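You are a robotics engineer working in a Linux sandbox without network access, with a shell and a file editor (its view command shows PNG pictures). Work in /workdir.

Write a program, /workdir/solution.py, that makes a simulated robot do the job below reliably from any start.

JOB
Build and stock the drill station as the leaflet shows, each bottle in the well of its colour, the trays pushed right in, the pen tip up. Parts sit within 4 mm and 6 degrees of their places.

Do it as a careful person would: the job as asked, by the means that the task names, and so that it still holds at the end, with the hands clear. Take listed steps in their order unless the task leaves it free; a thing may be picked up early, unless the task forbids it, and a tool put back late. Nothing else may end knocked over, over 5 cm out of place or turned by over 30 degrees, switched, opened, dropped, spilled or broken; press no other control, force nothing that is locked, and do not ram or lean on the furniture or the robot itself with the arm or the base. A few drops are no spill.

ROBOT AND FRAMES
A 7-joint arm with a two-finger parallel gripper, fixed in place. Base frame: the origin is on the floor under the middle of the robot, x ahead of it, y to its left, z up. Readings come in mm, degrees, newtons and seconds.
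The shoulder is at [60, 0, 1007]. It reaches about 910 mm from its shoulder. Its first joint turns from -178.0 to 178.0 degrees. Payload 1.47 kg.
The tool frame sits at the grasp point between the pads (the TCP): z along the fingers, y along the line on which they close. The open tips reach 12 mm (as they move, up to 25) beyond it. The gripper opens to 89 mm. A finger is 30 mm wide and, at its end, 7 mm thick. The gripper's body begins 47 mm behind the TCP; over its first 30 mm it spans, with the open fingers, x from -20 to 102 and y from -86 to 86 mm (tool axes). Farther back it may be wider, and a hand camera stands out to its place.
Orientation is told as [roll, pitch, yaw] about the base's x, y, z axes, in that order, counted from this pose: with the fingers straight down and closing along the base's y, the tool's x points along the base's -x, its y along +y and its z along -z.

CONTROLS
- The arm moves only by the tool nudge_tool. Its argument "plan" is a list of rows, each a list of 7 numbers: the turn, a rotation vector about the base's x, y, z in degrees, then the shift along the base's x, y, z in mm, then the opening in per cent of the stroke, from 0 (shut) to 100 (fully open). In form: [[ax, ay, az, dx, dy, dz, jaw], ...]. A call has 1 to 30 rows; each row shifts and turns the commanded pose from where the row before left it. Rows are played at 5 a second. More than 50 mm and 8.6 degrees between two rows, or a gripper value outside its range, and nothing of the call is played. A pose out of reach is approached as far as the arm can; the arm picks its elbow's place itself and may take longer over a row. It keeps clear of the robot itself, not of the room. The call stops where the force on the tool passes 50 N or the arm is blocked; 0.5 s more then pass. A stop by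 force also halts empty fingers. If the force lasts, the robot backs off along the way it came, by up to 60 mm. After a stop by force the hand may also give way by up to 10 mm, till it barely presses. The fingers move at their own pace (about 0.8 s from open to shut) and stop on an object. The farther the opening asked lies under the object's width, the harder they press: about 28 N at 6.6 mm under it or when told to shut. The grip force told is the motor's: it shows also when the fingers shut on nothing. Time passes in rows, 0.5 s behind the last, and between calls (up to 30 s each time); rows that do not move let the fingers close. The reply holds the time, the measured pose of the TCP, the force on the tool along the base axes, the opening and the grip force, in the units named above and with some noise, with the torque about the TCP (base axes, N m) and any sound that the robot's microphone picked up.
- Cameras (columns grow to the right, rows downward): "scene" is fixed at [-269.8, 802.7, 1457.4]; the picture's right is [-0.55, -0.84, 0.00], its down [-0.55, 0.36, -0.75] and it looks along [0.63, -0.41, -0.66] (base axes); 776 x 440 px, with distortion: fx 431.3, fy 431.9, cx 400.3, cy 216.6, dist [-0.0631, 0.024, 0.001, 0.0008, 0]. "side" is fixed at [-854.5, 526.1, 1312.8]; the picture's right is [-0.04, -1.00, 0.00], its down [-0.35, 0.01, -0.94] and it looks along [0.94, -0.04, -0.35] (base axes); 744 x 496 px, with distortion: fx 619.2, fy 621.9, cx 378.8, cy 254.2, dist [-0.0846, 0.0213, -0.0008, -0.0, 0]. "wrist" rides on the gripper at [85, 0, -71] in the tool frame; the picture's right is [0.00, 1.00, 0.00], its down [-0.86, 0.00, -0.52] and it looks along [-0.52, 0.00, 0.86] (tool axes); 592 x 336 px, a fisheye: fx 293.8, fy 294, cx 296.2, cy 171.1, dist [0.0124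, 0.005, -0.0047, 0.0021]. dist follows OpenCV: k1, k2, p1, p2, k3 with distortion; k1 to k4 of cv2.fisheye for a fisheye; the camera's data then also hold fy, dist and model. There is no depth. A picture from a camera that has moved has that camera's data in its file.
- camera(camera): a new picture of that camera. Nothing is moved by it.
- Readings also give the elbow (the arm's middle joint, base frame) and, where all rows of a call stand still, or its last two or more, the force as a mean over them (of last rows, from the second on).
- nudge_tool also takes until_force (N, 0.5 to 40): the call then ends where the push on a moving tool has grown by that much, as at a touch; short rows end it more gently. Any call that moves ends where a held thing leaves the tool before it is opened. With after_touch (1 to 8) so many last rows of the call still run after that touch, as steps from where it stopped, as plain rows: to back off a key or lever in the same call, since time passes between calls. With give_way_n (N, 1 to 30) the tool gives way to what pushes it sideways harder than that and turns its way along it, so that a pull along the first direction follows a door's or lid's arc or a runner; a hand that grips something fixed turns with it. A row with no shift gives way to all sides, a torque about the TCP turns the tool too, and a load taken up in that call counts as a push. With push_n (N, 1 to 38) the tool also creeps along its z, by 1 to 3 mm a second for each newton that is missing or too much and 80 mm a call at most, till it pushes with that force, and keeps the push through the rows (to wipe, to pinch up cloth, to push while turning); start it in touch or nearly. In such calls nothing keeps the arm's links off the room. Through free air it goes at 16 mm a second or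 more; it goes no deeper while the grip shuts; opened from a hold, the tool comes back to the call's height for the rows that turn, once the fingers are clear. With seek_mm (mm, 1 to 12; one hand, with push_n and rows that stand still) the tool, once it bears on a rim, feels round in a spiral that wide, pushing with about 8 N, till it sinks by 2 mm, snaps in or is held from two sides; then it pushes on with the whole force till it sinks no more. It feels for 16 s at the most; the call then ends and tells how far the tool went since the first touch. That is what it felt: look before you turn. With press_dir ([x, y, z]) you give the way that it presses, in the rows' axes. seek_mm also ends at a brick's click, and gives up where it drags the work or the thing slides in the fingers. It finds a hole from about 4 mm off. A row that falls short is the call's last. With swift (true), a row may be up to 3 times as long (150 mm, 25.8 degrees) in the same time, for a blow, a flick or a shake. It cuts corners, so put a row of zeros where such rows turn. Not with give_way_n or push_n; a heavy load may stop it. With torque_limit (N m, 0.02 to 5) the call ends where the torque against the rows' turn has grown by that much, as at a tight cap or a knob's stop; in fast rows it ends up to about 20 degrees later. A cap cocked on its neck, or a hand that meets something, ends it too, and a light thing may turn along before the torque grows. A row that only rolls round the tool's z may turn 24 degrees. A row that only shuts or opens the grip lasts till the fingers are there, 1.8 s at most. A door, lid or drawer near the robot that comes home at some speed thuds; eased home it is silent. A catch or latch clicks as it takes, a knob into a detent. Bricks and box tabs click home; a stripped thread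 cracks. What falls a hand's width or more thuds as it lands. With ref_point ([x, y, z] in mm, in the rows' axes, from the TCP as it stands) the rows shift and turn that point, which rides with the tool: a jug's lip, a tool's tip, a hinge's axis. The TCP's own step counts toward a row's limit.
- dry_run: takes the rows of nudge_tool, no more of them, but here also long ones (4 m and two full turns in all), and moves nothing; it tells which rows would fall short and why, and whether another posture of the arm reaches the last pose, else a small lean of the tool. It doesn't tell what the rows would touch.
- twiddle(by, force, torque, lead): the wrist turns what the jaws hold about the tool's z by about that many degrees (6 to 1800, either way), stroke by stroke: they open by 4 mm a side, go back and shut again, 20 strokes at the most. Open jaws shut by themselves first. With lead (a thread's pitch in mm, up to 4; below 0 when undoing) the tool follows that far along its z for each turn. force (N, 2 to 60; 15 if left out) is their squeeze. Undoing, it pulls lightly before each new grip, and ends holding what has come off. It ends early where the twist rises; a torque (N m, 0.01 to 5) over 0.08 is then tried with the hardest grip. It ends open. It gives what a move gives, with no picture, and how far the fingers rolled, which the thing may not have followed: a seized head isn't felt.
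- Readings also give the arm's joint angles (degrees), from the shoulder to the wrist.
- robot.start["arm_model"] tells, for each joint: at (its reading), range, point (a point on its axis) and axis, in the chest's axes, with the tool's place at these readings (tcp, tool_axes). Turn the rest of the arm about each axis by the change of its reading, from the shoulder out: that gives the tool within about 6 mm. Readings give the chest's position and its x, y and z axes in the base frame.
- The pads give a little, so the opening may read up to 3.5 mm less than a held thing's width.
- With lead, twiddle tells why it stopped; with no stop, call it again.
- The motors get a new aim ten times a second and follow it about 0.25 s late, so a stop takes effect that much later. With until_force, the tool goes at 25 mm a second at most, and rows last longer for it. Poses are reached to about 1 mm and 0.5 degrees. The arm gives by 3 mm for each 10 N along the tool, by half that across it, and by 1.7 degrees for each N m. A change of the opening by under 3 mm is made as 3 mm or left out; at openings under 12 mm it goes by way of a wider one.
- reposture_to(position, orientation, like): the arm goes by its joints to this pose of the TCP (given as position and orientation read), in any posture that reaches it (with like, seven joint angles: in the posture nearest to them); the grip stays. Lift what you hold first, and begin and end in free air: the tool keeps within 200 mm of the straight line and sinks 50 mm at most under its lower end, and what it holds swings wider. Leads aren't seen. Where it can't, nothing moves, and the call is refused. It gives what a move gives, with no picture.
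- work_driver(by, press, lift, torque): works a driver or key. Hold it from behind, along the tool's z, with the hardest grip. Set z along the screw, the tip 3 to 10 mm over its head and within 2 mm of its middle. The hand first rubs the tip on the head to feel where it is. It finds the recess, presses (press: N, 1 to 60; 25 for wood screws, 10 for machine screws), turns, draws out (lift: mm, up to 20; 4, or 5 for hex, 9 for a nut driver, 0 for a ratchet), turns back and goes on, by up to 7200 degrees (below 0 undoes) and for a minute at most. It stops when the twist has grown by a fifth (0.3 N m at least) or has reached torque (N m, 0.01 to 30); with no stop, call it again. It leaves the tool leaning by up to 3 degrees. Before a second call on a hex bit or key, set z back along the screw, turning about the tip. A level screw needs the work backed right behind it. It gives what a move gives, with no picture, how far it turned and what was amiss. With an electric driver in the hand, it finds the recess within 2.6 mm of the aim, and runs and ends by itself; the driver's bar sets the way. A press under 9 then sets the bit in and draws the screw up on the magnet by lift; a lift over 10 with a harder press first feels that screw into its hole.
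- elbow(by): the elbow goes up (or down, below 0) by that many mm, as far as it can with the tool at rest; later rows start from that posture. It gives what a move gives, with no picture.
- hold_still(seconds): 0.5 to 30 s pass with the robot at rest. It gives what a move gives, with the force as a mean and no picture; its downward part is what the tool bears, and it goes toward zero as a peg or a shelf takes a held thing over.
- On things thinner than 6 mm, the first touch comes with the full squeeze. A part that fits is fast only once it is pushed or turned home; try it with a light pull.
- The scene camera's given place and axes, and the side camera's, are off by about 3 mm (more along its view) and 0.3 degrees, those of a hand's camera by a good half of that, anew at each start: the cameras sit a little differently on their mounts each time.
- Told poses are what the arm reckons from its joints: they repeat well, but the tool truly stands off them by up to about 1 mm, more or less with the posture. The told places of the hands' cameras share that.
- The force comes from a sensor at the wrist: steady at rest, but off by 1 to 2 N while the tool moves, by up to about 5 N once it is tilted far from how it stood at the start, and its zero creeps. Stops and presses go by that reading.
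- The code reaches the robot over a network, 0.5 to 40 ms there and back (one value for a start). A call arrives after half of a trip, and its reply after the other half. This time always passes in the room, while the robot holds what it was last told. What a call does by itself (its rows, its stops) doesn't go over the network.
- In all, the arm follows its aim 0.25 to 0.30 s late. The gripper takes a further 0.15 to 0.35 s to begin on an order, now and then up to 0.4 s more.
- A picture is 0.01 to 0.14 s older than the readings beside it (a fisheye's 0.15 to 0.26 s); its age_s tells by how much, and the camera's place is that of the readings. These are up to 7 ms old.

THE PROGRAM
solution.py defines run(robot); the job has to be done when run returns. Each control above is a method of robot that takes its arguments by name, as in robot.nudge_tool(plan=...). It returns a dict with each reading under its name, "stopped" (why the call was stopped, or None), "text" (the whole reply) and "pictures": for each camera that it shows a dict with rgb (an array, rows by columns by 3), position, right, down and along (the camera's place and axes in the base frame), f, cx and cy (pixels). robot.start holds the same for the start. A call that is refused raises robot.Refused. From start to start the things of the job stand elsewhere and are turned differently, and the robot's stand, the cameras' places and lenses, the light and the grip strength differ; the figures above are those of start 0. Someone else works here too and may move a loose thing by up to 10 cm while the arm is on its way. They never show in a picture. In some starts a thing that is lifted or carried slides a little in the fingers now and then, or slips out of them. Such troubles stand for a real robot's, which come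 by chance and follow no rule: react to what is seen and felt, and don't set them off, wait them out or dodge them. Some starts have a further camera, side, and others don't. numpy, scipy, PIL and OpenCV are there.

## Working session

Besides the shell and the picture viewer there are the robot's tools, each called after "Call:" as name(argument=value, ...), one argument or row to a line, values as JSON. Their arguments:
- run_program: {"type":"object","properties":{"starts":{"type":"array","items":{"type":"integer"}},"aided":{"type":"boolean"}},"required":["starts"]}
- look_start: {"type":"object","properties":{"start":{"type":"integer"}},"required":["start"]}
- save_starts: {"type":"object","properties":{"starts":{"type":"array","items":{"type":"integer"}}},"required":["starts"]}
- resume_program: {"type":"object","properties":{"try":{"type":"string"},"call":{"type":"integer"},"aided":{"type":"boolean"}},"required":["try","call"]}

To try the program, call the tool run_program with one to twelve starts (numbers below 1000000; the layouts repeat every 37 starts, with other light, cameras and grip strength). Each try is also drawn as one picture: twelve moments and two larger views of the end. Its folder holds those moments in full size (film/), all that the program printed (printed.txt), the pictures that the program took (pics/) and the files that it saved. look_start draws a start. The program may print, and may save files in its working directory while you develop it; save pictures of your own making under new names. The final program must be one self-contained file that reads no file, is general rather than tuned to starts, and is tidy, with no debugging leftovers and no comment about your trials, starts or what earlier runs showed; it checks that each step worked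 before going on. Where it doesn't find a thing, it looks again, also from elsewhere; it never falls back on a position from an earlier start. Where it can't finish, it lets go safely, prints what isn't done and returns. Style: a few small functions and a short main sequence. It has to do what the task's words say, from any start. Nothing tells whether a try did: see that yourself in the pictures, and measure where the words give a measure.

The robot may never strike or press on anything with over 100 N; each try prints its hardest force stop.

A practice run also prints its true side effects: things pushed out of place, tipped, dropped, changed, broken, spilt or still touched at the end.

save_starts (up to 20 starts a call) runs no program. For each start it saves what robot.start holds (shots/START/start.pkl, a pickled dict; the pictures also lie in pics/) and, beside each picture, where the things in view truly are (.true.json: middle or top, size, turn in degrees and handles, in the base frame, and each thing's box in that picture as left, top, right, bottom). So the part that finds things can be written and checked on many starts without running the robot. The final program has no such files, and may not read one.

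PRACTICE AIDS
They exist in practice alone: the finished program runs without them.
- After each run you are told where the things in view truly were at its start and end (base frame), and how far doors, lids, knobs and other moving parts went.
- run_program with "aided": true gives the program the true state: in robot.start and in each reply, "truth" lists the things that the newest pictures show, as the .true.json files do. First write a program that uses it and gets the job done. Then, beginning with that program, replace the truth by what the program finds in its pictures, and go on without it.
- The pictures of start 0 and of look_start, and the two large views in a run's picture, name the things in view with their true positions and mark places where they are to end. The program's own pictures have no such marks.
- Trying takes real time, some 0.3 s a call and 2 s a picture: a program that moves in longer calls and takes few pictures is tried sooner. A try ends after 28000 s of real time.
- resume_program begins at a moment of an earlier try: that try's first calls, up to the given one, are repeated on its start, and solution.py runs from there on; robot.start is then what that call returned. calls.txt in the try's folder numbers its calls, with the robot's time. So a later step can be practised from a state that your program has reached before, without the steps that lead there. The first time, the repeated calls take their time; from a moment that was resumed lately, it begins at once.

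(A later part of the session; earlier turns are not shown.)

View /workdir/v/a.png

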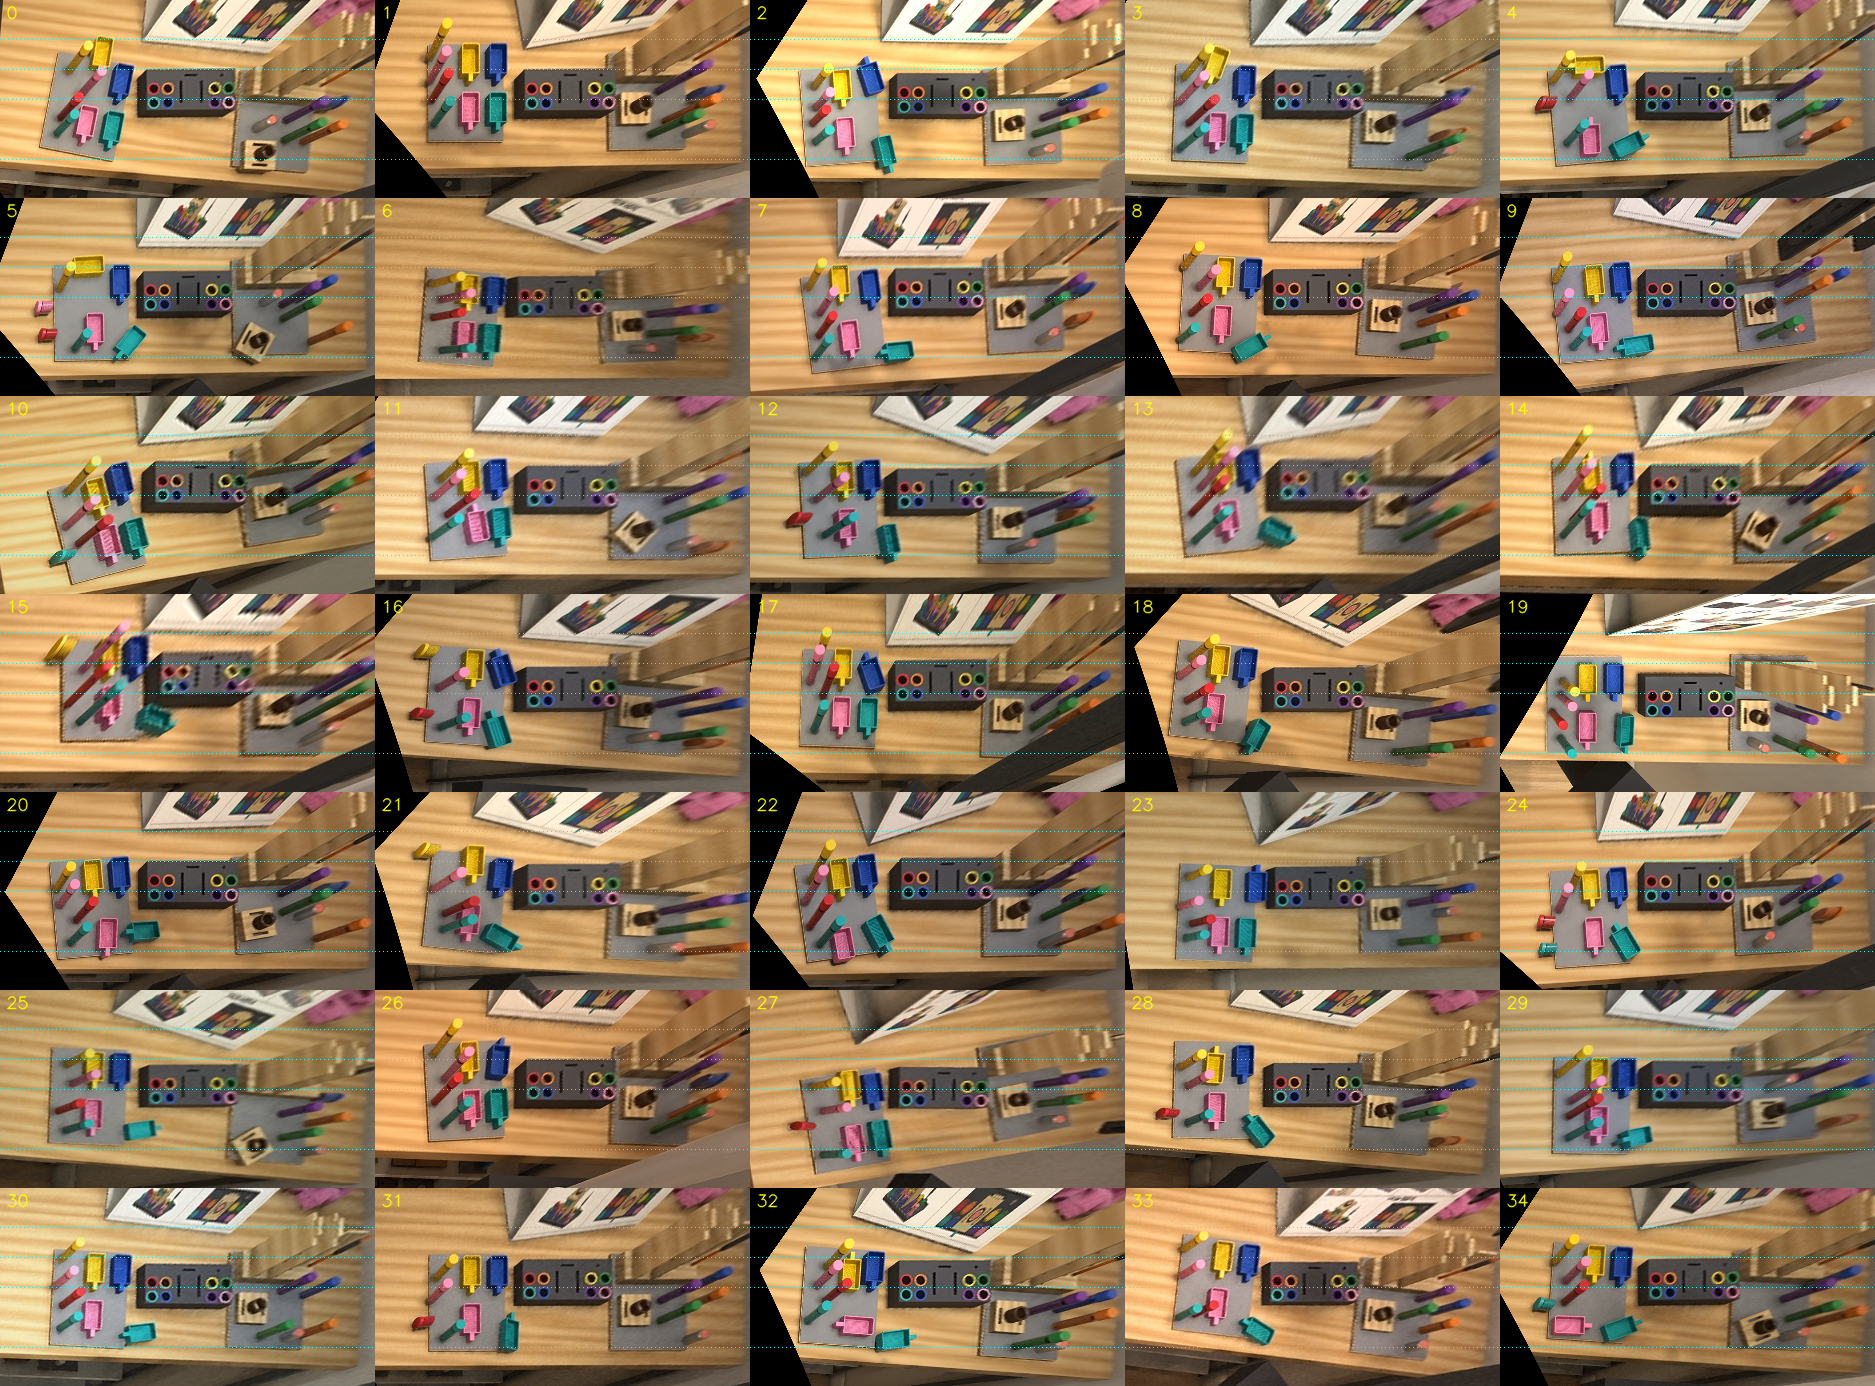

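Call:
run_program(
  starts=[1,2,3,4,12,16,24,28],
  aided=true,
)

```text
start 1: the program ran to its end; ended at 32 s after 20 calls; force stops 0; side effects: none; picture: runs/006_start1/film.png
truly, at the start (base frame, mm): station base middle [505.0, -13.0, 751.0], turned -91.0 degrees; railed tower side middle [590.0, -218.0, 806.0], turned -90.0 degrees; railed tower side middle [590.0, -278.0, 806.0], turned -90.0 degrees; tower back middle [590.0, -345.0, 801.0], turned -90.0 degrees; tower roof middle [455.0, -243.0, 756.0], turned -90.0 degrees; blue tower tray middle [602.0, 204.0, 752.0], turned -91.0 degrees; pink tower tray middle [449.0, 295.0, 752.0], turned -91.0 degrees; yellow tower tray middle [604.0, 292.0, 752.0], turned -91.0 degrees; teal tower tray middle [447.0, 207.0, 752.0], turned -91.0 degrees; red drill bottle middle [501.0, 408.0, 771.0], turned 168.0 degrees; orange drill bottle middle [417.0, -352.0, 771.0], turned 81.0 degrees; yellow drill bottle middle [642.0, 410.0, 771.0], turned 26.0 degrees; green drill bottle middle [375.0, -304.0, 771.0], turned 87.0 degrees; teal drill bottle middle [422.0, 404.0, 771.0], turned 138.0 degrees; blue drill bottle middle [496.0, -455.0, 754.0], turned -173.0 degrees; purple drill bottle middle [515.0, -330.0, 771.0], turned -70.0 degrees
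truly, at the end (base frame, mm): station base middle [505.0, -13.0, 751.0], turned -91.0 degrees; railed tower side middle [590.0, -218.0, 806.0], turned -90.0 degrees; railed tower side middle [590.0, -278.0, 806.0], turned -90.0 degrees; tower back middle [590.0, -345.0, 801.0], turned -90.0 degrees; tower roof middle [455.0, -243.0, 756.0], turned -90.0 degrees; blue tower tray middle [602.0, 204.0, 752.0], turned -91.0 degrees; pink tower tray middle [449.0, 295.0, 752.0], turned -91.0 degrees; yellow tower tray middle [604.0, 292.0, 752.0], turned -91.0 degrees; teal tower tray middle [447.0, 207.0, 752.0], turned -91.0 degrees; red drill bottle middle [501.0, 408.0, 771.0], turned 168.0 degrees; orange drill bottle middle [417.0, -352.0, 771.0], turned 81.0 degrees; yellow drill bottle middle [642.0, 410.0, 771.0], turned 26.0 degrees; green drill bottle middle [375.0, -304.0, 771.0], turned 87.0 degrees; teal drill bottle middle [422.0, 404.0, 771.0], turned 138.0 degrees; blue drill bottle middle [496.0, -455.0, 754.0], turned -173.0 degrees; purple drill bottle middle [515.0, -330.0, 771.0], turned -70.0 degrees
repo [469.2 -12.  997.9] err [ 0.4 -0.2 -0.1] [ 0.3 -0.   0.1] dt 3.5 want [ -2. -27.   0. 144.   0.  43.   0.] J [-2.4, -26.9, 0.5, 144.2, 0.9, 42.8, -0.8] None
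repo [505.8  14.  949.7] err [ 0.4 -0.2 -0.2] [0.  0.2 0.2] dt 3.1 want [  2.  -3.   0. 124.   0.  60. -87.] J [4.9, -3.1, -3.1, 123.4, -0.2, 60.0, -86.6] None
repo [504.2 -40.  949.7] err [ 0.1  0.2 -0.3] [-0.1  0.  -0.1] dt 4.8 want [ -5.  -3.   0. 124.   0.  60.  87.] J [-3.3, -3.3, -1.8, 123.7, -0.2, 59.6, 86.9] None
repo [ 434.1  278.2 1036.1] err [-0.5  0.1  0.3] [-0.2  0.1  0.1] dt 3.0 want [ 37. -17.   0. 130.   0.  47.   0.] J [35.2, -17.0, 1.3, 129.6, 0.5, 47.6, -0.5] None
repo [433.5 397.6 957. ] err [-0.   0.8  0. ] [-0.  -0.1 -0. ] dt 2.4 want [ 47.   8.  -0. 112.  -1.  50. -47.] J [42.0, 8.0, 5.2, 111.9, -1.7, 50.1, -45.9] None
repo [540.  -14.  968.2] err [-0.1  0.8 -0.3] [ 0.1 -0.1 -0. ] dt 3.1 want [ -2.   2.   0. 114.   0.  64.   0.] J [16.4, 2.1, -18.3, 114.5, 0.9, 63.5, -0.6] None
repo [ 415.1 -339.2 1036.1] err [ 0.2  0.8 -0.2] [ 0.1  0.1 -0.2] dt 2.7 want [-44. -12.   0. 125.   0.  47.   0.] J [-42.2, -12.1, -1.2, 125.1, -0.5, 47.2, 0.6] None
repo [ 357.9 -421.1  975. ] err [ 0.5  0.5 -0.4] [-0.1  0.  -0. ] dt 3.3 want [-55.   1.   0. 117.   1.  52.  55.] J [-49.6, 1.4, -5.3, 116.9, 1.0, 51.7, 55.2] None
repo [ 526.9 -241.5  978.4] err [ 0.2  0.8 -0. ] [ 0.1 -0.2  0.1] dt 2.6 want [-27.   0.   0. 120.   0.  45.   0.] J [-34.8, -0.1, 7.4, 119.9, 0.2, 45.0, -0.2] None
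repo [ 525.  -355.7  958.5] err [0.4 0.8 0.2] [ 0.1 -0.1  0.2] dt 2.4 want [-37.  12.   0. 108.  -0.  45.   0.] J [-39.1, 12.1, 1.8, 108.1, -0.4, 44.8, 0.1] None

start 2: the program ran to its end; ended at 30 s after 20 calls; force stops 0; side effects: none; picture: runs/006_start2/film.png
truly, at the start (base frame, mm): station base middle [495.0, -55.0, 751.0], turned -90.0 degrees; railed tower side middle [536.0, -258.0, 806.0], turned -88.0 degrees; railed tower side middle [539.0, -318.0, 806.0], turned -88.0 degrees; tower back middle [542.0, -385.0, 801.0], turned -88.0 degrees; tower roof middle [402.0, -289.0, 756.0], turned -88.0 degrees; blue tower tray middle [561.0, 164.0, 752.0], turned 108.0 degrees; pink tower tray middle [362.0, 245.0, 752.0], turned -85.0 degrees; yellow tower tray middle [517.0, 257.0, 752.0], turned -85.0 degrees; teal tower tray middle [305.0, 109.0, 751.0], turned -74.0 degrees; red drill bottle middle [412.0, 344.0, 771.0], turned -116.0 degrees; orange drill bottle middle [405.0, -470.0, 771.0], turned -116.0 degrees; yellow drill bottle middle [532.0, 339.0, 771.0], turned -85.0 degrees; green drill bottle middle [376.0, -382.0, 771.0], turned -88.0 degrees; teal drill bottle middle [351.0, 335.0, 771.0], turned -90.0 degrees; blue drill bottle middle [478.0, -467.0, 771.0], turned 28.0 degrees; purple drill bottle middle [429.0, -407.0, 771.0], turned 26.0 degrees
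truly, at the end (base frame, mm): station base middle [495.0, -55.0, 751.0], turned -90.0 degrees; railed tower side middle [536.0, -258.0, 806.0], turned -88.0 degrees; railed tower side middle [539.0, -318.0, 806.0], turned -88.0 degrees; tower back middle [542.0, -385.0, 801.0], turned -88.0 degrees; tower roof middle [402.0, -289.0, 756.0], turned -88.0 degrees; blue tower tray middle [561.0, 164.0, 752.0], turned 108.0 degrees; pink tower tray middle [362.0, 245.0, 752.0], turned -85.0 degrees; yellow tower tray middle [517.0, 257.0, 752.0], turned -85.0 degrees; teal tower tray middle [305.0, 109.0, 751.0], turned -74.0 degrees; red drill bottle middle [412.0, 344.0, 771.0], turned -116.0 degrees; orange drill bottle middle [405.0, -470.0, 771.0], turned -116.0 degrees; yellow drill bottle middle [532.0, 339.0, 771.0], turned -85.0 degrees; green drill bottle middle [376.0, -382.0, 771.0], turned -88.0 degrees; teal drill bottle middle [351.0, 335.0, 771.0], turned -90.0 degrees; blue drill bottle middle [478.0, -467.0, 771.0], turned 28.0 degrees; purple drill bottle middle [429.0, -407.0, 771.0], turned 26.0 degrees
repo [459.4 -50.5 997.9] err [ 0.6  0.  -0.4] [-0.   0.   0.1] dt 3.4 want [ -7. -29.   0. 145.  -0.  43.   0.] J [-7.0, -28.4, -0.2, 145.4, -0.1, 43.0, 0.0] None
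repo [498.4 -28.2 949.7] err [0.4 0.3 0.3] [0.  0.1 0.1] dt 3.0 want [ -4.  -5.   0. 125.  -0.  60. -86.] J [-2.2, -4.5, -1.4, 124.8, -0.1, 59.7, -86.5] None
repo [491.6 -81.8 949.7] err [-0.1 -0.3 -0.2] [ 0.1 -0.1  0.2] dt 4.8 want [-11.  -5.   0. 125.  -0.  60.  86.] J [-11.7, -4.7, 0.8, 125.2, 0.2, 59.4, 86.0] None
repo [ 417.6  236.9 1036.1] err [-0.6  0.4 -0.5] [-0.1  0.   0.2] dt 3.0 want [ 34. -25.   0. 136.  -0.  49.   0.] J [32.3, -24.5, 1.1, 136.1, 0.7, 48.5, -0.7] None
repo [416.9 355.9 957. ] err [-0.3 -0.1 -0.4] [-0.   0.1  0.1] dt 2.2 want [ 45.   0.  -0. 121.  -1.  48. -46.] J [42.4, 0.3, 2.7, 121.3, -0.7, 48.5, -46.5] None
repo [529.7 -59.4 968.2] err [-0.2 -0.9 -0.6] [-0.  -0.1  0. ] dt 2.5 want [ -7.   1.   0. 116.  -0.  63.   0.] J [13.9, 0.8, -21.3, 116.0, 0.4, 63.2, -0.4] None
repo [ 412.7 -380.9 1036.1] err [ 0.2 -0.5 -0.2] [-0.1  0.  -0. ] dt 2.7 want [-47.  -7.  -0. 120.   0.  47.  -0.] J [-45.6, -6.8, -1.5, 119.8, -0.4, 46.8, 0.3] None
repo [ 354.4 -462.7  975. ] err [ 0.1 -0.5  0.5] [ 0.2 -0.1 -0.1] dt 2.5 want [-58.   7.   0. 109.   1.  53.  55.] J [-57.8, 7.6, -0.1, 109.2, 1.1, 53.3, 55.3] None
repo [ 522.  -281.   978.4] err [0.  0.1 0.6] [-0.   0.1 -0.1] dt 2.4 want [-31.   3.   0. 117.   0.  46.  -0.] J [-44.5, 2.9, 13.4, 116.3, -1.2, 46.0, 1.0] None
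repo [ 522.3 -395.6  958.5] err [0.3 1.1 0.1] [ 0.1 -0.2 -0.1] dt 2.4 want [-41.  16.   0. 102.   0.  46.  -0.] J [-40.2, 16.3, -0.4, 102.4, 0.4, 46.3, 0.0] None

start 3: the program ran to its end; ended at 28 s after 20 calls; force stops 0; side effects: none; picture: runs/006_start3/film.png
truly, at the start (base frame, mm): station base middle [436.0, 483.0, 751.0], turned -43.0 degrees; railed tower side middle [607.0, 369.0, 806.0], turned -45.0 degrees; railed tower side middle [649.0, 327.0, 806.0], turned -45.0 degrees; tower back middle [697.0, 279.0, 801.0], turned -45.0 degrees; tower roof middle [529.0, 256.0, 756.0], turned -45.0 degrees; blue tower tray middle [291.0, 654.0, 752.0], turned -45.0 degrees; pink tower tray middle [119.0, 607.0, 752.0], turned -45.0 degrees; yellow tower tray middle [257.0, 766.0, 752.0], turned -63.0 degrees; teal tower tray middle [181.0, 544.0, 752.0], turned -45.0 degrees; red drill bottle middle [88.0, 689.0, 771.0], turned -45.0 degrees; orange drill bottle middle [665.0, 88.0, 754.0], turned -134.0 degrees; yellow drill bottle middle [177.0, 810.0, 771.0], turned 108.0 degrees; green drill bottle middle [546.0, 113.0, 771.0], turned -89.0 degrees; teal drill bottle middle [11.0, 648.0, 771.0], turned 44.0 degrees; blue drill bottle middle [756.0, 176.0, 754.0], turned 50.0 degrees; purple drill bottle middle [614.0, 200.0, 771.0], turned -117.0 degrees
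truly, at the end (base frame, mm): station base middle [436.0, 483.0, 751.0], turned -43.0 degrees; railed tower side middle [607.0, 369.0, 806.0], turned -45.0 degrees; railed tower side middle [649.0, 327.0, 806.0], turned -45.0 degrees; tower back middle [697.0, 279.0, 801.0], turned -45.0 degrees; tower roof middle [529.0, 256.0, 756.0], turned -45.0 degrees; blue tower tray middle [291.0, 654.0, 752.0], turned -45.0 degrees; pink tower tray middle [119.0, 607.0, 752.0], turned -45.0 degrees; yellow tower tray middle [257.0, 766.0, 752.0], turned -63.0 degrees; teal tower tray middle [181.0, 544.0, 752.0], turned -45.0 degrees; red drill bottle middle [88.0, 689.0, 771.0], turned -45.0 degrees; orange drill bottle middle [665.0, 88.0, 754.0], turned -134.0 degrees; yellow drill bottle middle [177.0, 810.0, 771.0], turned 108.0 degrees; green drill bottle middle [546.0, 113.0, 771.0], turned -89.0 degrees; teal drill bottle middle [11.0, 648.0, 771.0], turned 44.0 degrees; blue drill bottle middle [756.0, 176.0, 754.0], turned 50.0 degrees; purple drill bottle middle [614.0, 200.0, 771.0], turned -117.0 degrees
repo [414.  454.7 997.9] err [ 0.3 -0.2  0.1] [-0.1 -0.1  0.2] dt 2.5 want [ 52.   6.   0. 112.  -0.  42.   0.] J [52.7, 5.6, -0.7, 111.9, 0.1, 42.5, -0.2] None
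repo [414.7 499.6 949.7] err [ 0.  -0.4 -0.6] [-0.2 -0.1  0.1] dt 3.1 want [ 55.  29.   0.  81.   0.  70. -87.] J [51.8, 29.1, 3.8, 80.5, -2.1, 70.6, -86.3] None
repo [457.3 466.4 949.7] err [-0.  -0.3 -0.3] [0.1 0.1 0.2] dt 4.8 want [50. 29.  0. 81.  0. 70. 87.] J [49.8, 28.9, -0.3, 80.7, 0.3, 70.4, 87.1] None
repo [ 169.5  625.5 1036.1] err [-0.4 -0.5  0.5] [ 0.1 -0.1  0.1] dt 3.0 want [80. 16.  0. 93.  0. 52.  0.] J [77.3, 15.5, 3.2, 92.6, -1.3, 51.8, 0.8] None
repo [ 81.7 707.4 957. ] err [ 0.1 -0.2 -0.3] [0.2 0.1 0.1] dt 2.3 want [ 88.  43.  -0.  59.  -0.  68. -48.] J [87.2, 42.8, 2.0, 60.0, -1.9, 67.0, -47.0] None
repo [457.5 510.6 968.2] err [ 1.4 -0.8 -0.4] [0.1 0.1 0.1] dt 2.3 want [52. 37.  0. 64.  0. 78.  0.] J [51.5, 37.4, 0.7, 64.2, -0.3, 78.4, -0.1] None
repo [ 619.9  189.9 1036.1] err [-0.2  0.7  0.1] [ 0.1  0.  -0.1] dt 3.0 want [ 19.   7.   0. 104.  -0.  49.   0.] J [20.0, 7.0, -1.3, 103.8, 0.3, 49.2, 0.0] None
repo [651.2  96.8 975. ] err [ 0.4  0.3 -0. ] [ 0.   0.1 -0.3] dt 2.5 want [ 9. 17.  0. 97.  1. 56. 56.] J [12.1, 17.4, -3.3, 96.2, 1.9, 56.6, 55.4] None
repo [622.6 341.9 978.4] err [-0.   1.5 -0. ] [-0.2 -0.  -0. ] dt 2.4 want [31. 26.  0. 86. -0. 54.  0.] J [31.9, 25.8, -0.6, 85.2, 0.0, 54.1, 0.2] None
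repo [705.7 262.8 958.5] err [ 0.9 -0.1 -0.4] [-0.   0.  -0.1] dt 1.8 want [22. 35.  0. 74. -0. 56.  0.] J [21.6, 35.1, 0.8, 74.0, -0.6, 55.8, 0.4] None

start 4: the program ran to its end; ended at 31 s after 20 calls; force stops 0; side effects: none; picture: runs/006_start4/film.png
truly, at the start (base frame, mm): station base middle [452.0, 363.0, 751.0], turned -47.0 degrees; railed tower side middle [642.0, 263.0, 806.0], turned -45.0 degrees; railed tower side middle [684.0, 221.0, 806.0], turned -45.0 degrees; tower back middle [732.0, 173.0, 801.0], turned -45.0 degrees; tower roof middle [564.0, 150.0, 756.0], turned -45.0 degrees; blue tower tray middle [329.0, 549.0, 752.0], turned -42.0 degrees; pink tower tray middle [142.0, 499.0, 752.0], turned 136.0 degrees; yellow tower tray middle [300.0, 669.0, 752.0], turned -135.0 degrees; teal tower tray middle [217.0, 386.0, 752.0], turned 68.0 degrees; red drill bottle middle [125.0, 679.0, 754.0], turned -125.0 degrees; orange drill bottle middle [625.0, -35.0, 771.0], turned -74.0 degrees; yellow drill bottle middle [207.0, 715.0, 771.0], turned -33.0 degrees; green drill bottle middle [608.0, 64.0, 771.0], turned -45.0 degrees; teal drill bottle middle [85.0, 541.0, 771.0], turned -109.0 degrees; blue drill bottle middle [735.0, 6.0, 754.0], turned -132.0 degrees; purple drill bottle middle [674.0, 128.0, 771.0], turned -148.0 degrees
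truly, at the end (base frame, mm): station base middle [452.0, 363.0, 751.0], turned -47.0 degrees; railed tower side middle [642.0, 263.0, 806.0], turned -45.0 degrees; railed tower side middle [684.0, 221.0, 806.0], turned -45.0 degrees; tower back middle [732.0, 173.0, 801.0], turned -45.0 degrees; tower roof middle [564.0, 150.0, 756.0], turned -45.0 degrees; blue tower tray middle [329.0, 549.0, 752.0], turned -42.0 degrees; pink tower tray middle [142.0, 499.0, 752.0], turned 136.0 degrees; yellow tower tray middle [300.0, 669.0, 752.0], turned -135.0 degrees; teal tower tray middle [217.0, 386.0, 752.0], turned 68.0 degrees; red drill bottle middle [125.0, 679.0, 754.0], turned -125.0 degrees; orange drill bottle middle [625.0, -35.0, 771.0], turned -74.0 degrees; yellow drill bottle middle [207.0, 715.0, 771.0], turned -33.0 degrees; green drill bottle middle [608.0, 64.0, 771.0], turned -45.0 degrees; teal drill bottle middle [85.0, 541.0, 771.0], turned -109.0 degrees; blue drill bottle middle [735.0, 6.0, 754.0], turned -132.0 degrees; purple drill bottle middle [674.0, 128.0, 771.0], turned -148.0 degrees
repo [425.7 338.6 997.9] err [-0.2 -0.   0.1] [-0.1  0.1  0.1] dt 3.0 want [ 43.  -9.  -0. 128.   0.  41.  -0.] J [41.8, -9.0, 0.9, 128.3, 0.3, 40.7, -0.3] None
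repo [433.7 382.8 949.7] err [0.6 0.3 0.7] [-0.1  0.  -0. ] dt 3.0 want [ 46.  13.  -0. 103.  -0.  63. -87.] J [41.6, 13.4, 4.5, 103.0, -1.2, 63.8, -86.2] None
repo [470.3 343.2 949.7] err [ 0.3 -0.1  0.4] [0.1 0.1 0.2] dt 4.8 want [ 40.  13.  -0. 103.  -0.  63.  87.] J [41.6, 13.2, -2.0, 103.4, 0.7, 63.4, 86.4] None
repo [ 195.8  523.8 1036.1] err [-0.4 -0.2 -0.1] [ 0.  -0.2 -0. ] dt 3.0 want [ 75.  -3.  -0. 115.   0.  47.  -0.] J [62.6, -2.7, 12.7, 115.3, 0.5, 47.3, -0.3] None
repo [114.3 611.4 957. ] err [-0.5  0.2 -0.3] [ 0.1 -0.2  0. ] dt 2.4 want [ 85.  21.  -0.  94.  -0.  55. -47.] J [83.0, 20.8, 2.6, 94.5, -1.9, 54.6, -46.2] None
repo [477.7 386.8 968.2] err [-1.1  0.7 -0.5] [0.  0.1 0.3] dt 3.1 want [43. 19. -0. 92. -0. 69. -0.] J [43.2, 19.2, -0.4, 92.0, 0.3, 68.9, -0.3] None
repo [ 614.2   62.4 1036.1] err [-0.5  1.3  0.2] [-0.3 -0.1 -0.1] dt 2.8 want [  6.   1.  -0. 112.   0.  48.  -0.] J [11.2, 0.5, -4.6, 111.7, -0.4, 47.7, 0.5] None
repo [634. -35. 975.] err [ 0.1  1.2 -0. ] [ 0.  -0.1  0.1] dt 2.4 want [ -4.  13.   0. 103.   1.  55.  56.] J [-0.3, 12.5, -3.6, 103.0, 1.9, 54.5, 55.0] None
repo [627.  212.1 978.4] err [-0.  -0.9 -0.3] [-0.2 -0.1 -0.1] dt 3.3 want [ 20.  15.  -0. 101.   0.  49.  -0.] J [19.3, 14.9, 1.4, 101.0, -0.8, 49.1, 0.6] None
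repo [704.8 128.  958.5] err [0.  1.4 0.1] [ 0.  -0.1  0.1] dt 2.3 want [11. 26. -0. 88.  0. 51. -0.] J [13.1, 26.1, -2.3, 88.2, 1.3, 50.7, -0.7] None

start 12: the program ran to its end; ended at 31 s after 20 calls; force stops 0; side effects: none; picture: runs/006_start12/film.png
truly, at the start (base frame, mm): station base middle [465.0, 389.0, 751.0], turned -45.0 degrees; railed tower side middle [642.0, 263.0, 806.0], turned -45.0 degrees; railed tower side middle [684.0, 221.0, 806.0], turned -45.0 degrees; tower back middle [732.0, 173.0, 801.0], turned -45.0 degrees; tower roof middle [564.0, 150.0, 756.0], turned -45.0 degrees; blue tower tray middle [342.0, 569.0, 752.0], turned -42.0 degrees; pink tower tray middle [173.0, 513.0, 752.0], turned -42.0 degrees; yellow tower tray middle [276.0, 628.0, 752.0], turned -42.0 degrees; teal tower tray middle [246.0, 373.0, 749.0], turned -32.0 degrees; red drill bottle middle [87.0, 643.0, 754.0], turned -139.0 degrees; orange drill bottle middle [735.0, 17.0, 754.0], turned 56.0 degrees; yellow drill bottle middle [226.0, 734.0, 771.0], turned -157.0 degrees; green drill bottle middle [618.0, 45.0, 771.0], turned -177.0 degrees; teal drill bottle middle [121.0, 543.0, 771.0], turned 152.0 degrees; blue drill bottle middle [756.0, 41.0, 754.0], turned 46.0 degrees; purple drill bottle middle [654.0, 110.0, 771.0], turned -45.0 degrees
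truly, at the end (base frame, mm): station base middle [465.0, 389.0, 751.0], turned -45.0 degrees; railed tower side middle [642.0, 263.0, 806.0], turned -45.0 degrees; railed tower side middle [684.0, 221.0, 806.0], turned -45.0 degrees; tower back middle [732.0, 173.0, 801.0], turned -45.0 degrees; tower roof middle [564.0, 150.0, 756.0], turned -45.0 degrees; blue tower tray middle [342.0, 569.0, 752.0], turned -42.0 degrees; pink tower tray middle [173.0, 513.0, 752.0], turned -42.0 degrees; yellow tower tray middle [276.0, 628.0, 752.0], turned -42.0 degrees; teal tower tray middle [246.0, 373.0, 749.0], turned -32.0 degrees; red drill bottle middle [87.0, 643.0, 754.0], turned -139.0 degrees; orange drill bottle middle [735.0, 17.0, 754.0], turned 56.0 degrees; yellow drill bottle middle [226.0, 734.0, 771.0], turned -157.0 degrees; green drill bottle middle [618.0, 45.0, 771.0], turned -177.0 degrees; teal drill bottle middle [121.0, 543.0, 771.0], turned 152.0 degrees; blue drill bottle middle [756.0, 41.0, 754.0], turned 46.0 degrees; purple drill bottle middle [654.0, 110.0, 771.0], turned -45.0 degrees
repo [439.2 364.2 997.9] err [-0.2  0.   0. ] [0.1 0.1 0. ] dt 3.5 want [ 44.  -4.  -0. 123.  -0.  41.  -0.] J [45.6, -3.8, -1.8, 123.0, 0.1, 40.8, -0.1] None
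repo [446.3 408.5 949.7] err [ 0.4 -0.1 -0.2] [-0.1 -0.1  0.2] dt 3.0 want [ 47.  18.   0.  96.  -0.  65. -87.] J [46.1, 18.5, 0.6, 96.0, -0.4, 65.4, -87.1] None
repo [483.7 369.5 949.7] err [ 0.1 -0.2 -0. ] [0.1 0.1 0.1] dt 4.8 want [41. 18. -0. 96. -0. 65. 87.] J [42.3, 18.4, -1.5, 96.2, 0.8, 65.4, 86.7] None
repo [ 202.1  541.1 1036.1] err [-1.   0.   0.4] [0.  0.1 0.1] dt 3.0 want [ 75.   1.  -0. 111.   0.  48.  -0.] J [67.3, 0.9, 8.1, 111.1, 0.0, 48.0, 0.0] None
repo [118.4 626.6 957. ] err [0.1 0.4 0.3] [-0.1 -0.   0. ] dt 2.3 want [ 85.  24.  -0.  90.  -0.  56. -47.] J [82.6, 24.1, 2.7, 89.4, -1.9, 56.7, -46.4] None
repo [490.2 413.2 968.2] err [-0.8  0.6 -0.6] [0.1 0.2 0.2] dt 3.0 want [44. 25. -0. 84. -0. 71. -0.] J [44.1, 25.0, -0.3, 83.6, 0.3, 71.5, -0.2] None
repo [ 637.6   93.8 1036.1] err [0.6 0.6 0.4] [0.1 0.1 0.1] dt 2.9 want [  9.   6.   0. 105.  -0.  49.  -0.] J [10.1, 6.0, -0.9, 105.0, 0.3, 49.1, -0.2] None
repo [661.5  -2.8 975. ] err [-0.3 -0.1  0.3] [-0.  -0.2 -0.1] dt 3.2 want [-1. 18.  0. 96.  1. 57. 56.] J [-0.2, 17.5, -0.3, 96.1, 0.8, 56.3, 56.0] None
repo [645.2 244.3 978.4] err [-0.1  0.1  0.1] [-0.1 -0.   0. ] dt 2.4 want [23. 21. -0. 93. -0. 51. -0.] J [22.7, 20.5, 0.0, 93.0, -0.2, 51.5, 0.1] None
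repo [725.9 162.7 958.5] err [-0.1 -0.6 -0.3] [ 0.  -0.1  0.1] dt 1.8 want [14. 32. -0. 79. -0. 54. -0.] J [13.8, 32.1, -0.1, 79.0, 0.2, 53.8, -0.2] None

start 16: the program ran to its end; ended at 30 s after 20 calls; force stops 0; side effects: none; picture: runs/006_start16/film.png
truly, at the start (base frame, mm): station base middle [473.0, -7.0, 751.0], turned -86.0 degrees; railed tower side middle [552.0, -214.0, 806.0], turned -91.0 degrees; railed tower side middle [550.0, -274.0, 806.0], turned -91.0 degrees; tower back middle [549.0, -341.0, 801.0], turned -91.0 degrees; tower roof middle [416.0, -235.0, 756.0], turned -91.0 degrees; blue tower tray middle [529.0, 205.0, 752.0], turned 112.0 degrees; pink tower tray middle [363.0, 295.0, 752.0], turned -90.0 degrees; yellow tower tray middle [518.0, 295.0, 752.0], turned -90.0 degrees; teal tower tray middle [333.0, 207.0, 752.0], turned 112.0 degrees; red drill bottle middle [364.0, 449.0, 754.0], turned 177.0 degrees; orange drill bottle middle [328.0, -451.0, 754.0], turned -4.0 degrees; yellow drill bottle middle [566.0, 446.0, 754.0], turned 178.0 degrees; green drill bottle middle [339.0, -343.0, 771.0], turned -105.0 degrees; teal drill bottle middle [330.0, 375.0, 771.0], turned -90.0 degrees; blue drill bottle middle [423.0, -399.0, 771.0], turned -26.0 degrees; purple drill bottle middle [449.0, -328.0, 771.0], turned -91.0 degrees
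truly, at the end (base frame, mm): station base middle [473.0, -7.0, 751.0], turned -86.0 degrees; railed tower side middle [552.0, -214.0, 806.0], turned -91.0 degrees; railed tower side middle [550.0, -274.0, 806.0], turned -91.0 degrees; tower back middle [549.0, -341.0, 801.0], turned -91.0 degrees; tower roof middle [416.0, -235.0, 756.0], turned -91.0 degrees; blue tower tray middle [529.0, 205.0, 752.0], turned 112.0 degrees; pink tower tray middle [363.0, 295.0, 752.0], turned -90.0 degrees; yellow tower tray middle [518.0, 295.0, 752.0], turned -90.0 degrees; teal tower tray middle [333.0, 207.0, 752.0], turned 112.0 degrees; red drill bottle middle [364.0, 449.0, 754.0], turned 177.0 degrees; orange drill bottle middle [328.0, -451.0, 754.0], turned -4.0 degrees; yellow drill bottle middle [566.0, 446.0, 754.0], turned 178.0 degrees; green drill bottle middle [339.0, -343.0, 771.0], turned -105.0 degrees; teal drill bottle middle [330.0, 375.0, 771.0], turned -90.0 degrees; blue drill bottle middle [423.0, -399.0, 771.0], turned -26.0 degrees; purple drill bottle middle [449.0, -328.0, 771.0], turned -91.0 degrees
repo [437.2  -6.4 997.9] err [ 0.4 -0.1  0.3] [-0.1  0.   0. ] dt 3.7 want [ -1. -34.   0. 149.   0.  45.  -0.] J [-0.8, -34.2, -0.1, 149.3, -0.2, 45.0, 0.2] None
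repo [473.5  20.  949.7] err [ 0.  -0.4  0.5] [ 0.2 -0.   0.2] dt 3.1 want [  3.  -9.   0. 130.   0.  59. -86.] J [5.0, -9.4, -2.3, 130.0, -0.2, 59.4, -86.3] None
repo [472.5 -34.  949.7] err [-0.2  0.1 -0. ] [-0.1 -0.2  0.2] dt 4.7 want [ -5.  -9.  -0. 130.   0.  59.  86.] J [-7.1, -9.6, 2.4, 130.3, 0.4, 59.1, 85.8] None
repo [ 376.8  277.1 1036.1] err [-0.7  0.7  0.4] [-0.1 -0.1  0.3] dt 3.0 want [ 41. -26.  -0. 137.   0.  49.  -0.] J [39.6, -26.2, 1.5, 137.2, 0.8, 49.0, -0.7] None
repo [366.  395.7 957. ] err [-0.   0.4  0.1] [ 0.  -0.2  0.1] dt 2.3 want [ 53.  -0.  -0. 122.  -1.  48. -46.] J [50.0, -0.5, 2.5, 122.1, -0.9, 48.2, -46.3] None
repo [508.   -7.6 968.2] err [ 0.1 -0.5 -0.1] [0.  0.2 0.1] dt 2.6 want [ -1.  -4.   0. 121.   0.  63.   0.] J [-0.4, -3.8, -0.6, 120.9, 0.0, 63.1, -0.1] None
repo [ 413.8 -337.7 1036.1] err [ 0.7  0.8 -0. ] [0.2 0.2 0.1] dt 2.9 want [-44. -13.   0. 125.   0.  47.   0.] J [-41.5, -12.3, -1.9, 125.2, -0.7, 47.5, 0.6] None
repo [ 361.1 -423.   975. ] err [-0.6 -0.1  1.1] [-0.2 -0.1 -0.1] dt 3.2 want [-55.   2.   0. 116.   1.  52.  55.] J [-48.9, 1.9, -6.0, 116.1, 1.2, 51.9, 54.9] None
repo [ 515.6 -230.8  978.4] err [0.1 0.2 1. ] [0.1 0.  0.1] dt 2.5 want [-27.  -3.   0. 123.   0.  45.   0.] J [-33.4, -2.7, 6.4, 122.7, 0.6, 45.1, -0.5] None
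repo [ 524.  -344.8  958.5] err [-0.4 -0.9  1. ] [ 0.4 -0.   0.1] dt 1.7 want [-37.  11.   0. 110.   0.  44.   0.] J [-37.7, 10.9, 0.9, 109.4, 0.2, 44.9, -0.3] None

start 24: the program ran to its end; ended at 32 s after 20 calls; force stops 0; side effects: none; picture: runs/006_start24/film.png
truly, at the start (base frame, mm): station base middle [403.0, 385.0, 751.0], turned -49.0 degrees; railed tower side middle [571.0, 263.0, 806.0], turned -45.0 degrees; railed tower side middle [614.0, 221.0, 806.0], turned -45.0 degrees; tower back middle [661.0, 173.0, 801.0], turned -45.0 degrees; tower roof middle [494.0, 150.0, 756.0], turned -45.0 degrees; blue tower tray middle [255.0, 548.0, 752.0], turned -45.0 degrees; pink tower tray middle [83.0, 501.0, 752.0], turned -45.0 degrees; yellow tower tray middle [193.0, 610.0, 752.0], turned -45.0 degrees; teal tower tray middle [139.0, 421.0, 752.0], turned 162.0 degrees; red drill bottle middle [18.0, 649.0, 754.0], turned -139.0 degrees; orange drill bottle middle [631.0, -18.0, 754.0], turned -132.0 degrees; yellow drill bottle middle [159.0, 661.0, 771.0], turned 17.0 degrees; green drill bottle middle [527.0, 73.0, 771.0], turned -125.0 degrees; teal drill bottle middle [-43.0, 588.0, 754.0], turned 45.0 degrees; blue drill bottle middle [627.0, 66.0, 771.0], turned -45.0 degrees; purple drill bottle middle [583.0, 110.0, 771.0], turned -45.0 degrees
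truly, at the end (base frame, mm): station base middle [403.0, 385.0, 751.0], turned -49.0 degrees; railed tower side middle [571.0, 263.0, 806.0], turned -45.0 degrees; railed tower side middle [614.0, 221.0, 806.0], turned -45.0 degrees; tower back middle [661.0, 173.0, 801.0], turned -45.0 degrees; tower roof middle [494.0, 150.0, 756.0], turned -45.0 degrees; blue tower tray middle [255.0, 548.0, 752.0], turned -45.0 degrees; pink tower tray middle [83.0, 501.0, 752.0], turned -45.0 degrees; yellow tower tray middle [193.0, 610.0, 752.0], turned -45.0 degrees; teal tower tray middle [139.0, 421.0, 752.0], turned 162.0 degrees; red drill bottle middle [18.0, 649.0, 754.0], turned -139.0 degrees; orange drill bottle middle [631.0, -18.0, 754.0], turned -132.0 degrees; yellow drill bottle middle [159.0, 661.0, 771.0], turned 17.0 degrees; green drill bottle middle [527.0, 73.0, 771.0], turned -125.0 degrees; teal drill bottle middle [-43.0, 588.0, 754.0], turned 45.0 degrees; blue drill bottle middle [627.0, 66.0, 771.0], turned -45.0 degrees; purple drill bottle middle [583.0, 110.0, 771.0], turned -45.0 degrees
repo [379.2 358.2 997.9] err [ 0.1 -0.1 -0.2] [ 0.2  0.1 -0.2] dt 3.4 want [ 48. -13.  -0. 132.   0.  41.  -0.] J [45.4, -12.6, 2.7, 132.0, 1.1, 40.5, -0.6] None
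repo [382.8 403.  949.7] err [0.4 0.4 0.4] [ 0.1  0.  -0.2] dt 3.1 want [ 51.  10.  -0. 108.   0.  62. -87.] J [47.6, 9.7, 3.9, 108.0, -0.6, 62.3, -86.3] None
repo [423.2 367.  949.7] err [0.4 0.1 0.4] [-0.1 -0.1 -0.1] dt 4.8 want [ 45.  10.  -0. 108.   0.  62.  87.] J [47.4, 9.7, -2.2, 107.9, 0.3, 62.3, 86.9] None
repo [ 156.3  553.8 1036.1] err [-0.5  0.  -0.4] [-0.1 -0.1  0. ] dt 3.3 want [ 80.   1.  -0. 111.   0.  48.  -0.] J [59.7, 1.6, 20.8, 110.6, -0.9, 48.0, 0.6] None
repo [ 75.2 642.2 957. ] err [-0.9  0.4 -0.1] [-0.2 -0.1  0.1] dt 2.5 want [ 89.  27.  -0.  86.  -0.  58. -47.] J [86.7, 27.0, 2.8, 85.2, -2.2, 58.2, -46.3] None
repo [426.3 411.1 968.2] err [ 0.7 -0.8  0.4] [0.1 0.  0.1] dt 2.5 want [48. 15. -0. 97.  0. 67. -0.] J [47.8, 15.4, 0.5, 97.2, 0.0, 67.3, -0.2] None
repo [ 554.9   76.5 1036.1] err [-0.2  1.4 -0. ] [ 0.1 -0.1  0.1] dt 3.0 want [  9. -10.  -0. 123.   0.  47.  -0.] J [8.5, -10.3, 0.4, 123.4, 0.2, 46.9, 0.0] None
repo [573.4 -20.3 975. ] err [-0.4  0.2  0.3] [0.  0.1 0.2] dt 3.4 want [ -3.   1.   0. 117.   1.  52.  55.] J [0.1, 1.1, -2.7, 117.2, 1.2, 51.9, 54.7] None
repo [573.5 225.8 978.4] err [-0.1 -0.3  0.1] [ 0.1 -0.1 -0. ] dt 3.3 want [ 24.   7.  -0. 112.   0.  47.  -0.] J [21.3, 6.5, 2.5, 112.0, -0.2, 46.5, 0.1] None
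repo [647.9 139.2 958.5] err [-0.5  1.7 -0. ] [-0.1  0.1  0.3] dt 2.5 want [ 13.  16.  -0. 103.   0.  46.  -0.] J [15.5, 15.7, -2.2, 103.2, 0.7, 46.2, -0.6] None

start 28: the program ran to its end; ended at 30 s after 20 calls; force stops 0; side effects: none; picture: runs/006_start28/film.png
truly, at the start (base frame, mm): station base middle [415.0, 323.0, 751.0], turned -40.0 degrees; railed tower side middle [607.0, 228.0, 806.0], turned -45.0 degrees; railed tower side middle [649.0, 185.0, 806.0], turned -45.0 degrees; tower back middle [697.0, 138.0, 801.0], turned -45.0 degrees; tower roof middle [529.0, 115.0, 756.0], turned -45.0 degrees; blue tower tray middle [284.0, 520.0, 752.0], turned -41.0 degrees; pink tower tray middle [115.0, 462.0, 752.0], turned -41.0 degrees; yellow tower tray middle [208.0, 580.0, 752.0], turned 136.0 degrees; teal tower tray middle [187.0, 328.0, 751.0], turned -175.0 degrees; red drill bottle middle [-6.0, 557.0, 754.0], turned -125.0 degrees; orange drill bottle middle [624.0, -93.0, 754.0], turned -118.0 degrees; yellow drill bottle middle [132.0, 643.0, 771.0], turned -71.0 degrees; green drill bottle middle [581.0, 47.0, 771.0], turned -120.0 degrees; teal drill bottle middle [34.0, 490.0, 771.0], turned -41.0 degrees; blue drill bottle middle [700.0, 51.0, 771.0], turned 53.0 degrees; purple drill bottle middle [619.0, 74.0, 771.0], turned -45.0 degrees
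truly, at the end (base frame, mm): station base middle [415.0, 323.0, 751.0], turned -40.0 degrees; railed tower side middle [607.0, 228.0, 806.0], turned -45.0 degrees; railed tower side middle [649.0, 185.0, 806.0], turned -45.0 degrees; tower back middle [697.0, 138.0, 801.0], turned -45.0 degrees; tower roof middle [529.0, 115.0, 756.0], turned -45.0 degrees; blue tower tray middle [284.0, 520.0, 752.0], turned -41.0 degrees; pink tower tray middle [115.0, 462.0, 752.0], turned -41.0 degrees; yellow tower tray middle [208.0, 580.0, 752.0], turned 136.0 degrees; teal tower tray middle [187.0, 328.0, 751.0], turned -175.0 degrees; red drill bottle middle [-6.0, 557.0, 754.0], turned -125.0 degrees; orange drill bottle middle [624.0, -93.0, 754.0], turned -118.0 degrees; yellow drill bottle middle [132.0, 643.0, 771.0], turned -71.0 degrees; green drill bottle middle [581.0, 47.0, 771.0], turned -120.0 degrees; teal drill bottle middle [34.0, 490.0, 771.0], turned -41.0 degrees; blue drill bottle middle [700.0, 51.0, 771.0], turned 53.0 degrees; purple drill bottle middle [619.0, 74.0, 771.0], turned -45.0 degrees
repo [388.5 298.9 997.9] err [ 0.1  0.4 -0.3] [ 0.1 -0.  -0.3] dt 3.4 want [ 42. -20.  -0. 138.  -0.  41.  -0.] J [41.9, -19.7, 0.4, 138.5, 0.3, 41.0, 0.1] None
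repo [396.8 343.  949.7] err [0.1 0.1 0.7] [0. 0. 0.] dt 3.1 want [ 46.   3.  -0. 116.  -0.  61. -87.] J [45.3, 3.1, 0.3, 116.1, 0.0, 60.7, -86.8] None
repo [433.2 303.  949.7] err [ 0.3 -0.6 -0. ] [ 0.1 -0.  -0.2] dt 4.7 want [ 39.   3.  -0. 116.  -0.  61.  87.] J [42.8, 3.0, -3.9, 116.4, 0.4, 60.5, 86.6] None
repo [ 139.7  451.6 1036.1] err [-0.1 -0.2  0.1] [-0.2  0.  -0.1] dt 3.1 want [ 80. -19.  -0. 131.  -0.  48.  -0.] J [76.6, -18.5, 3.1, 130.9, 1.5, 47.8, -1.0] None
repo [ 49.2 529.  957. ] err [-0.   0.3  0.3] [-0.1 -0.2  0.2] dt 2.2 want [ 91.   5.  -0. 116.  -1.  49. -47.] J [83.8, 5.0, 7.8, 115.6, -1.8, 49.5, -45.9] None
repo [440.9 346.6 968.2] err [-0.6  1.2 -0.1] [ 0.1 -0.   0.2] dt 3.1 want [ 42.   9.  -0. 106.  -0.  65.  -0.] J [41.7, 8.6, 0.7, 106.3, 0.0, 65.0, 0.0] None
repo [ 611.8   49.1 1036.1] err [-0.3  0.3 -0.1] [ 0.1  0.3 -0.1] dt 2.1 want [  5.  -0.  -0. 112.  -0.  48.  -0.] J [21.0, 0.0, -15.9, 112.1, 0.1, 48.2, 0.0] None
repo [638.6 -47.6 975. ] err [ 0.1  0.6 -0.4] [-0.1  0.1 -0.1] dt 3.2 want [ -5.  14.   0. 101.   1.  55.  56.] J [-4.5, 13.7, -0.4, 101.3, 0.9, 55.1, 55.9] None
repo [605.7 197.9 978.4] err [0.1 0.7 0.7] [0.1 0.1 0.1] dt 2.5 want [ 20.  10.  -0. 107.  -0.  48.  -0.] J [18.3, 10.2, 1.8, 107.0, -0.2, 47.8, 0.1] None
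repo [693.6 124.2 958.5] err [ 0.2 -0.4  0.2] [0.1 0.2 0. ] dt 1.6 want [11. 24.  0. 92. -0. 50. -0.] J [12.7, 23.8, -2.0, 91.5, 1.2, 49.9, -0.8] None
```

```bash
ls /workdir/runs
```

```text
003_start0
004_start0
005_start0
006_start1
006_start12
006_start16
006_start2
006_start24
006_start28
006_start3
006_start4
```

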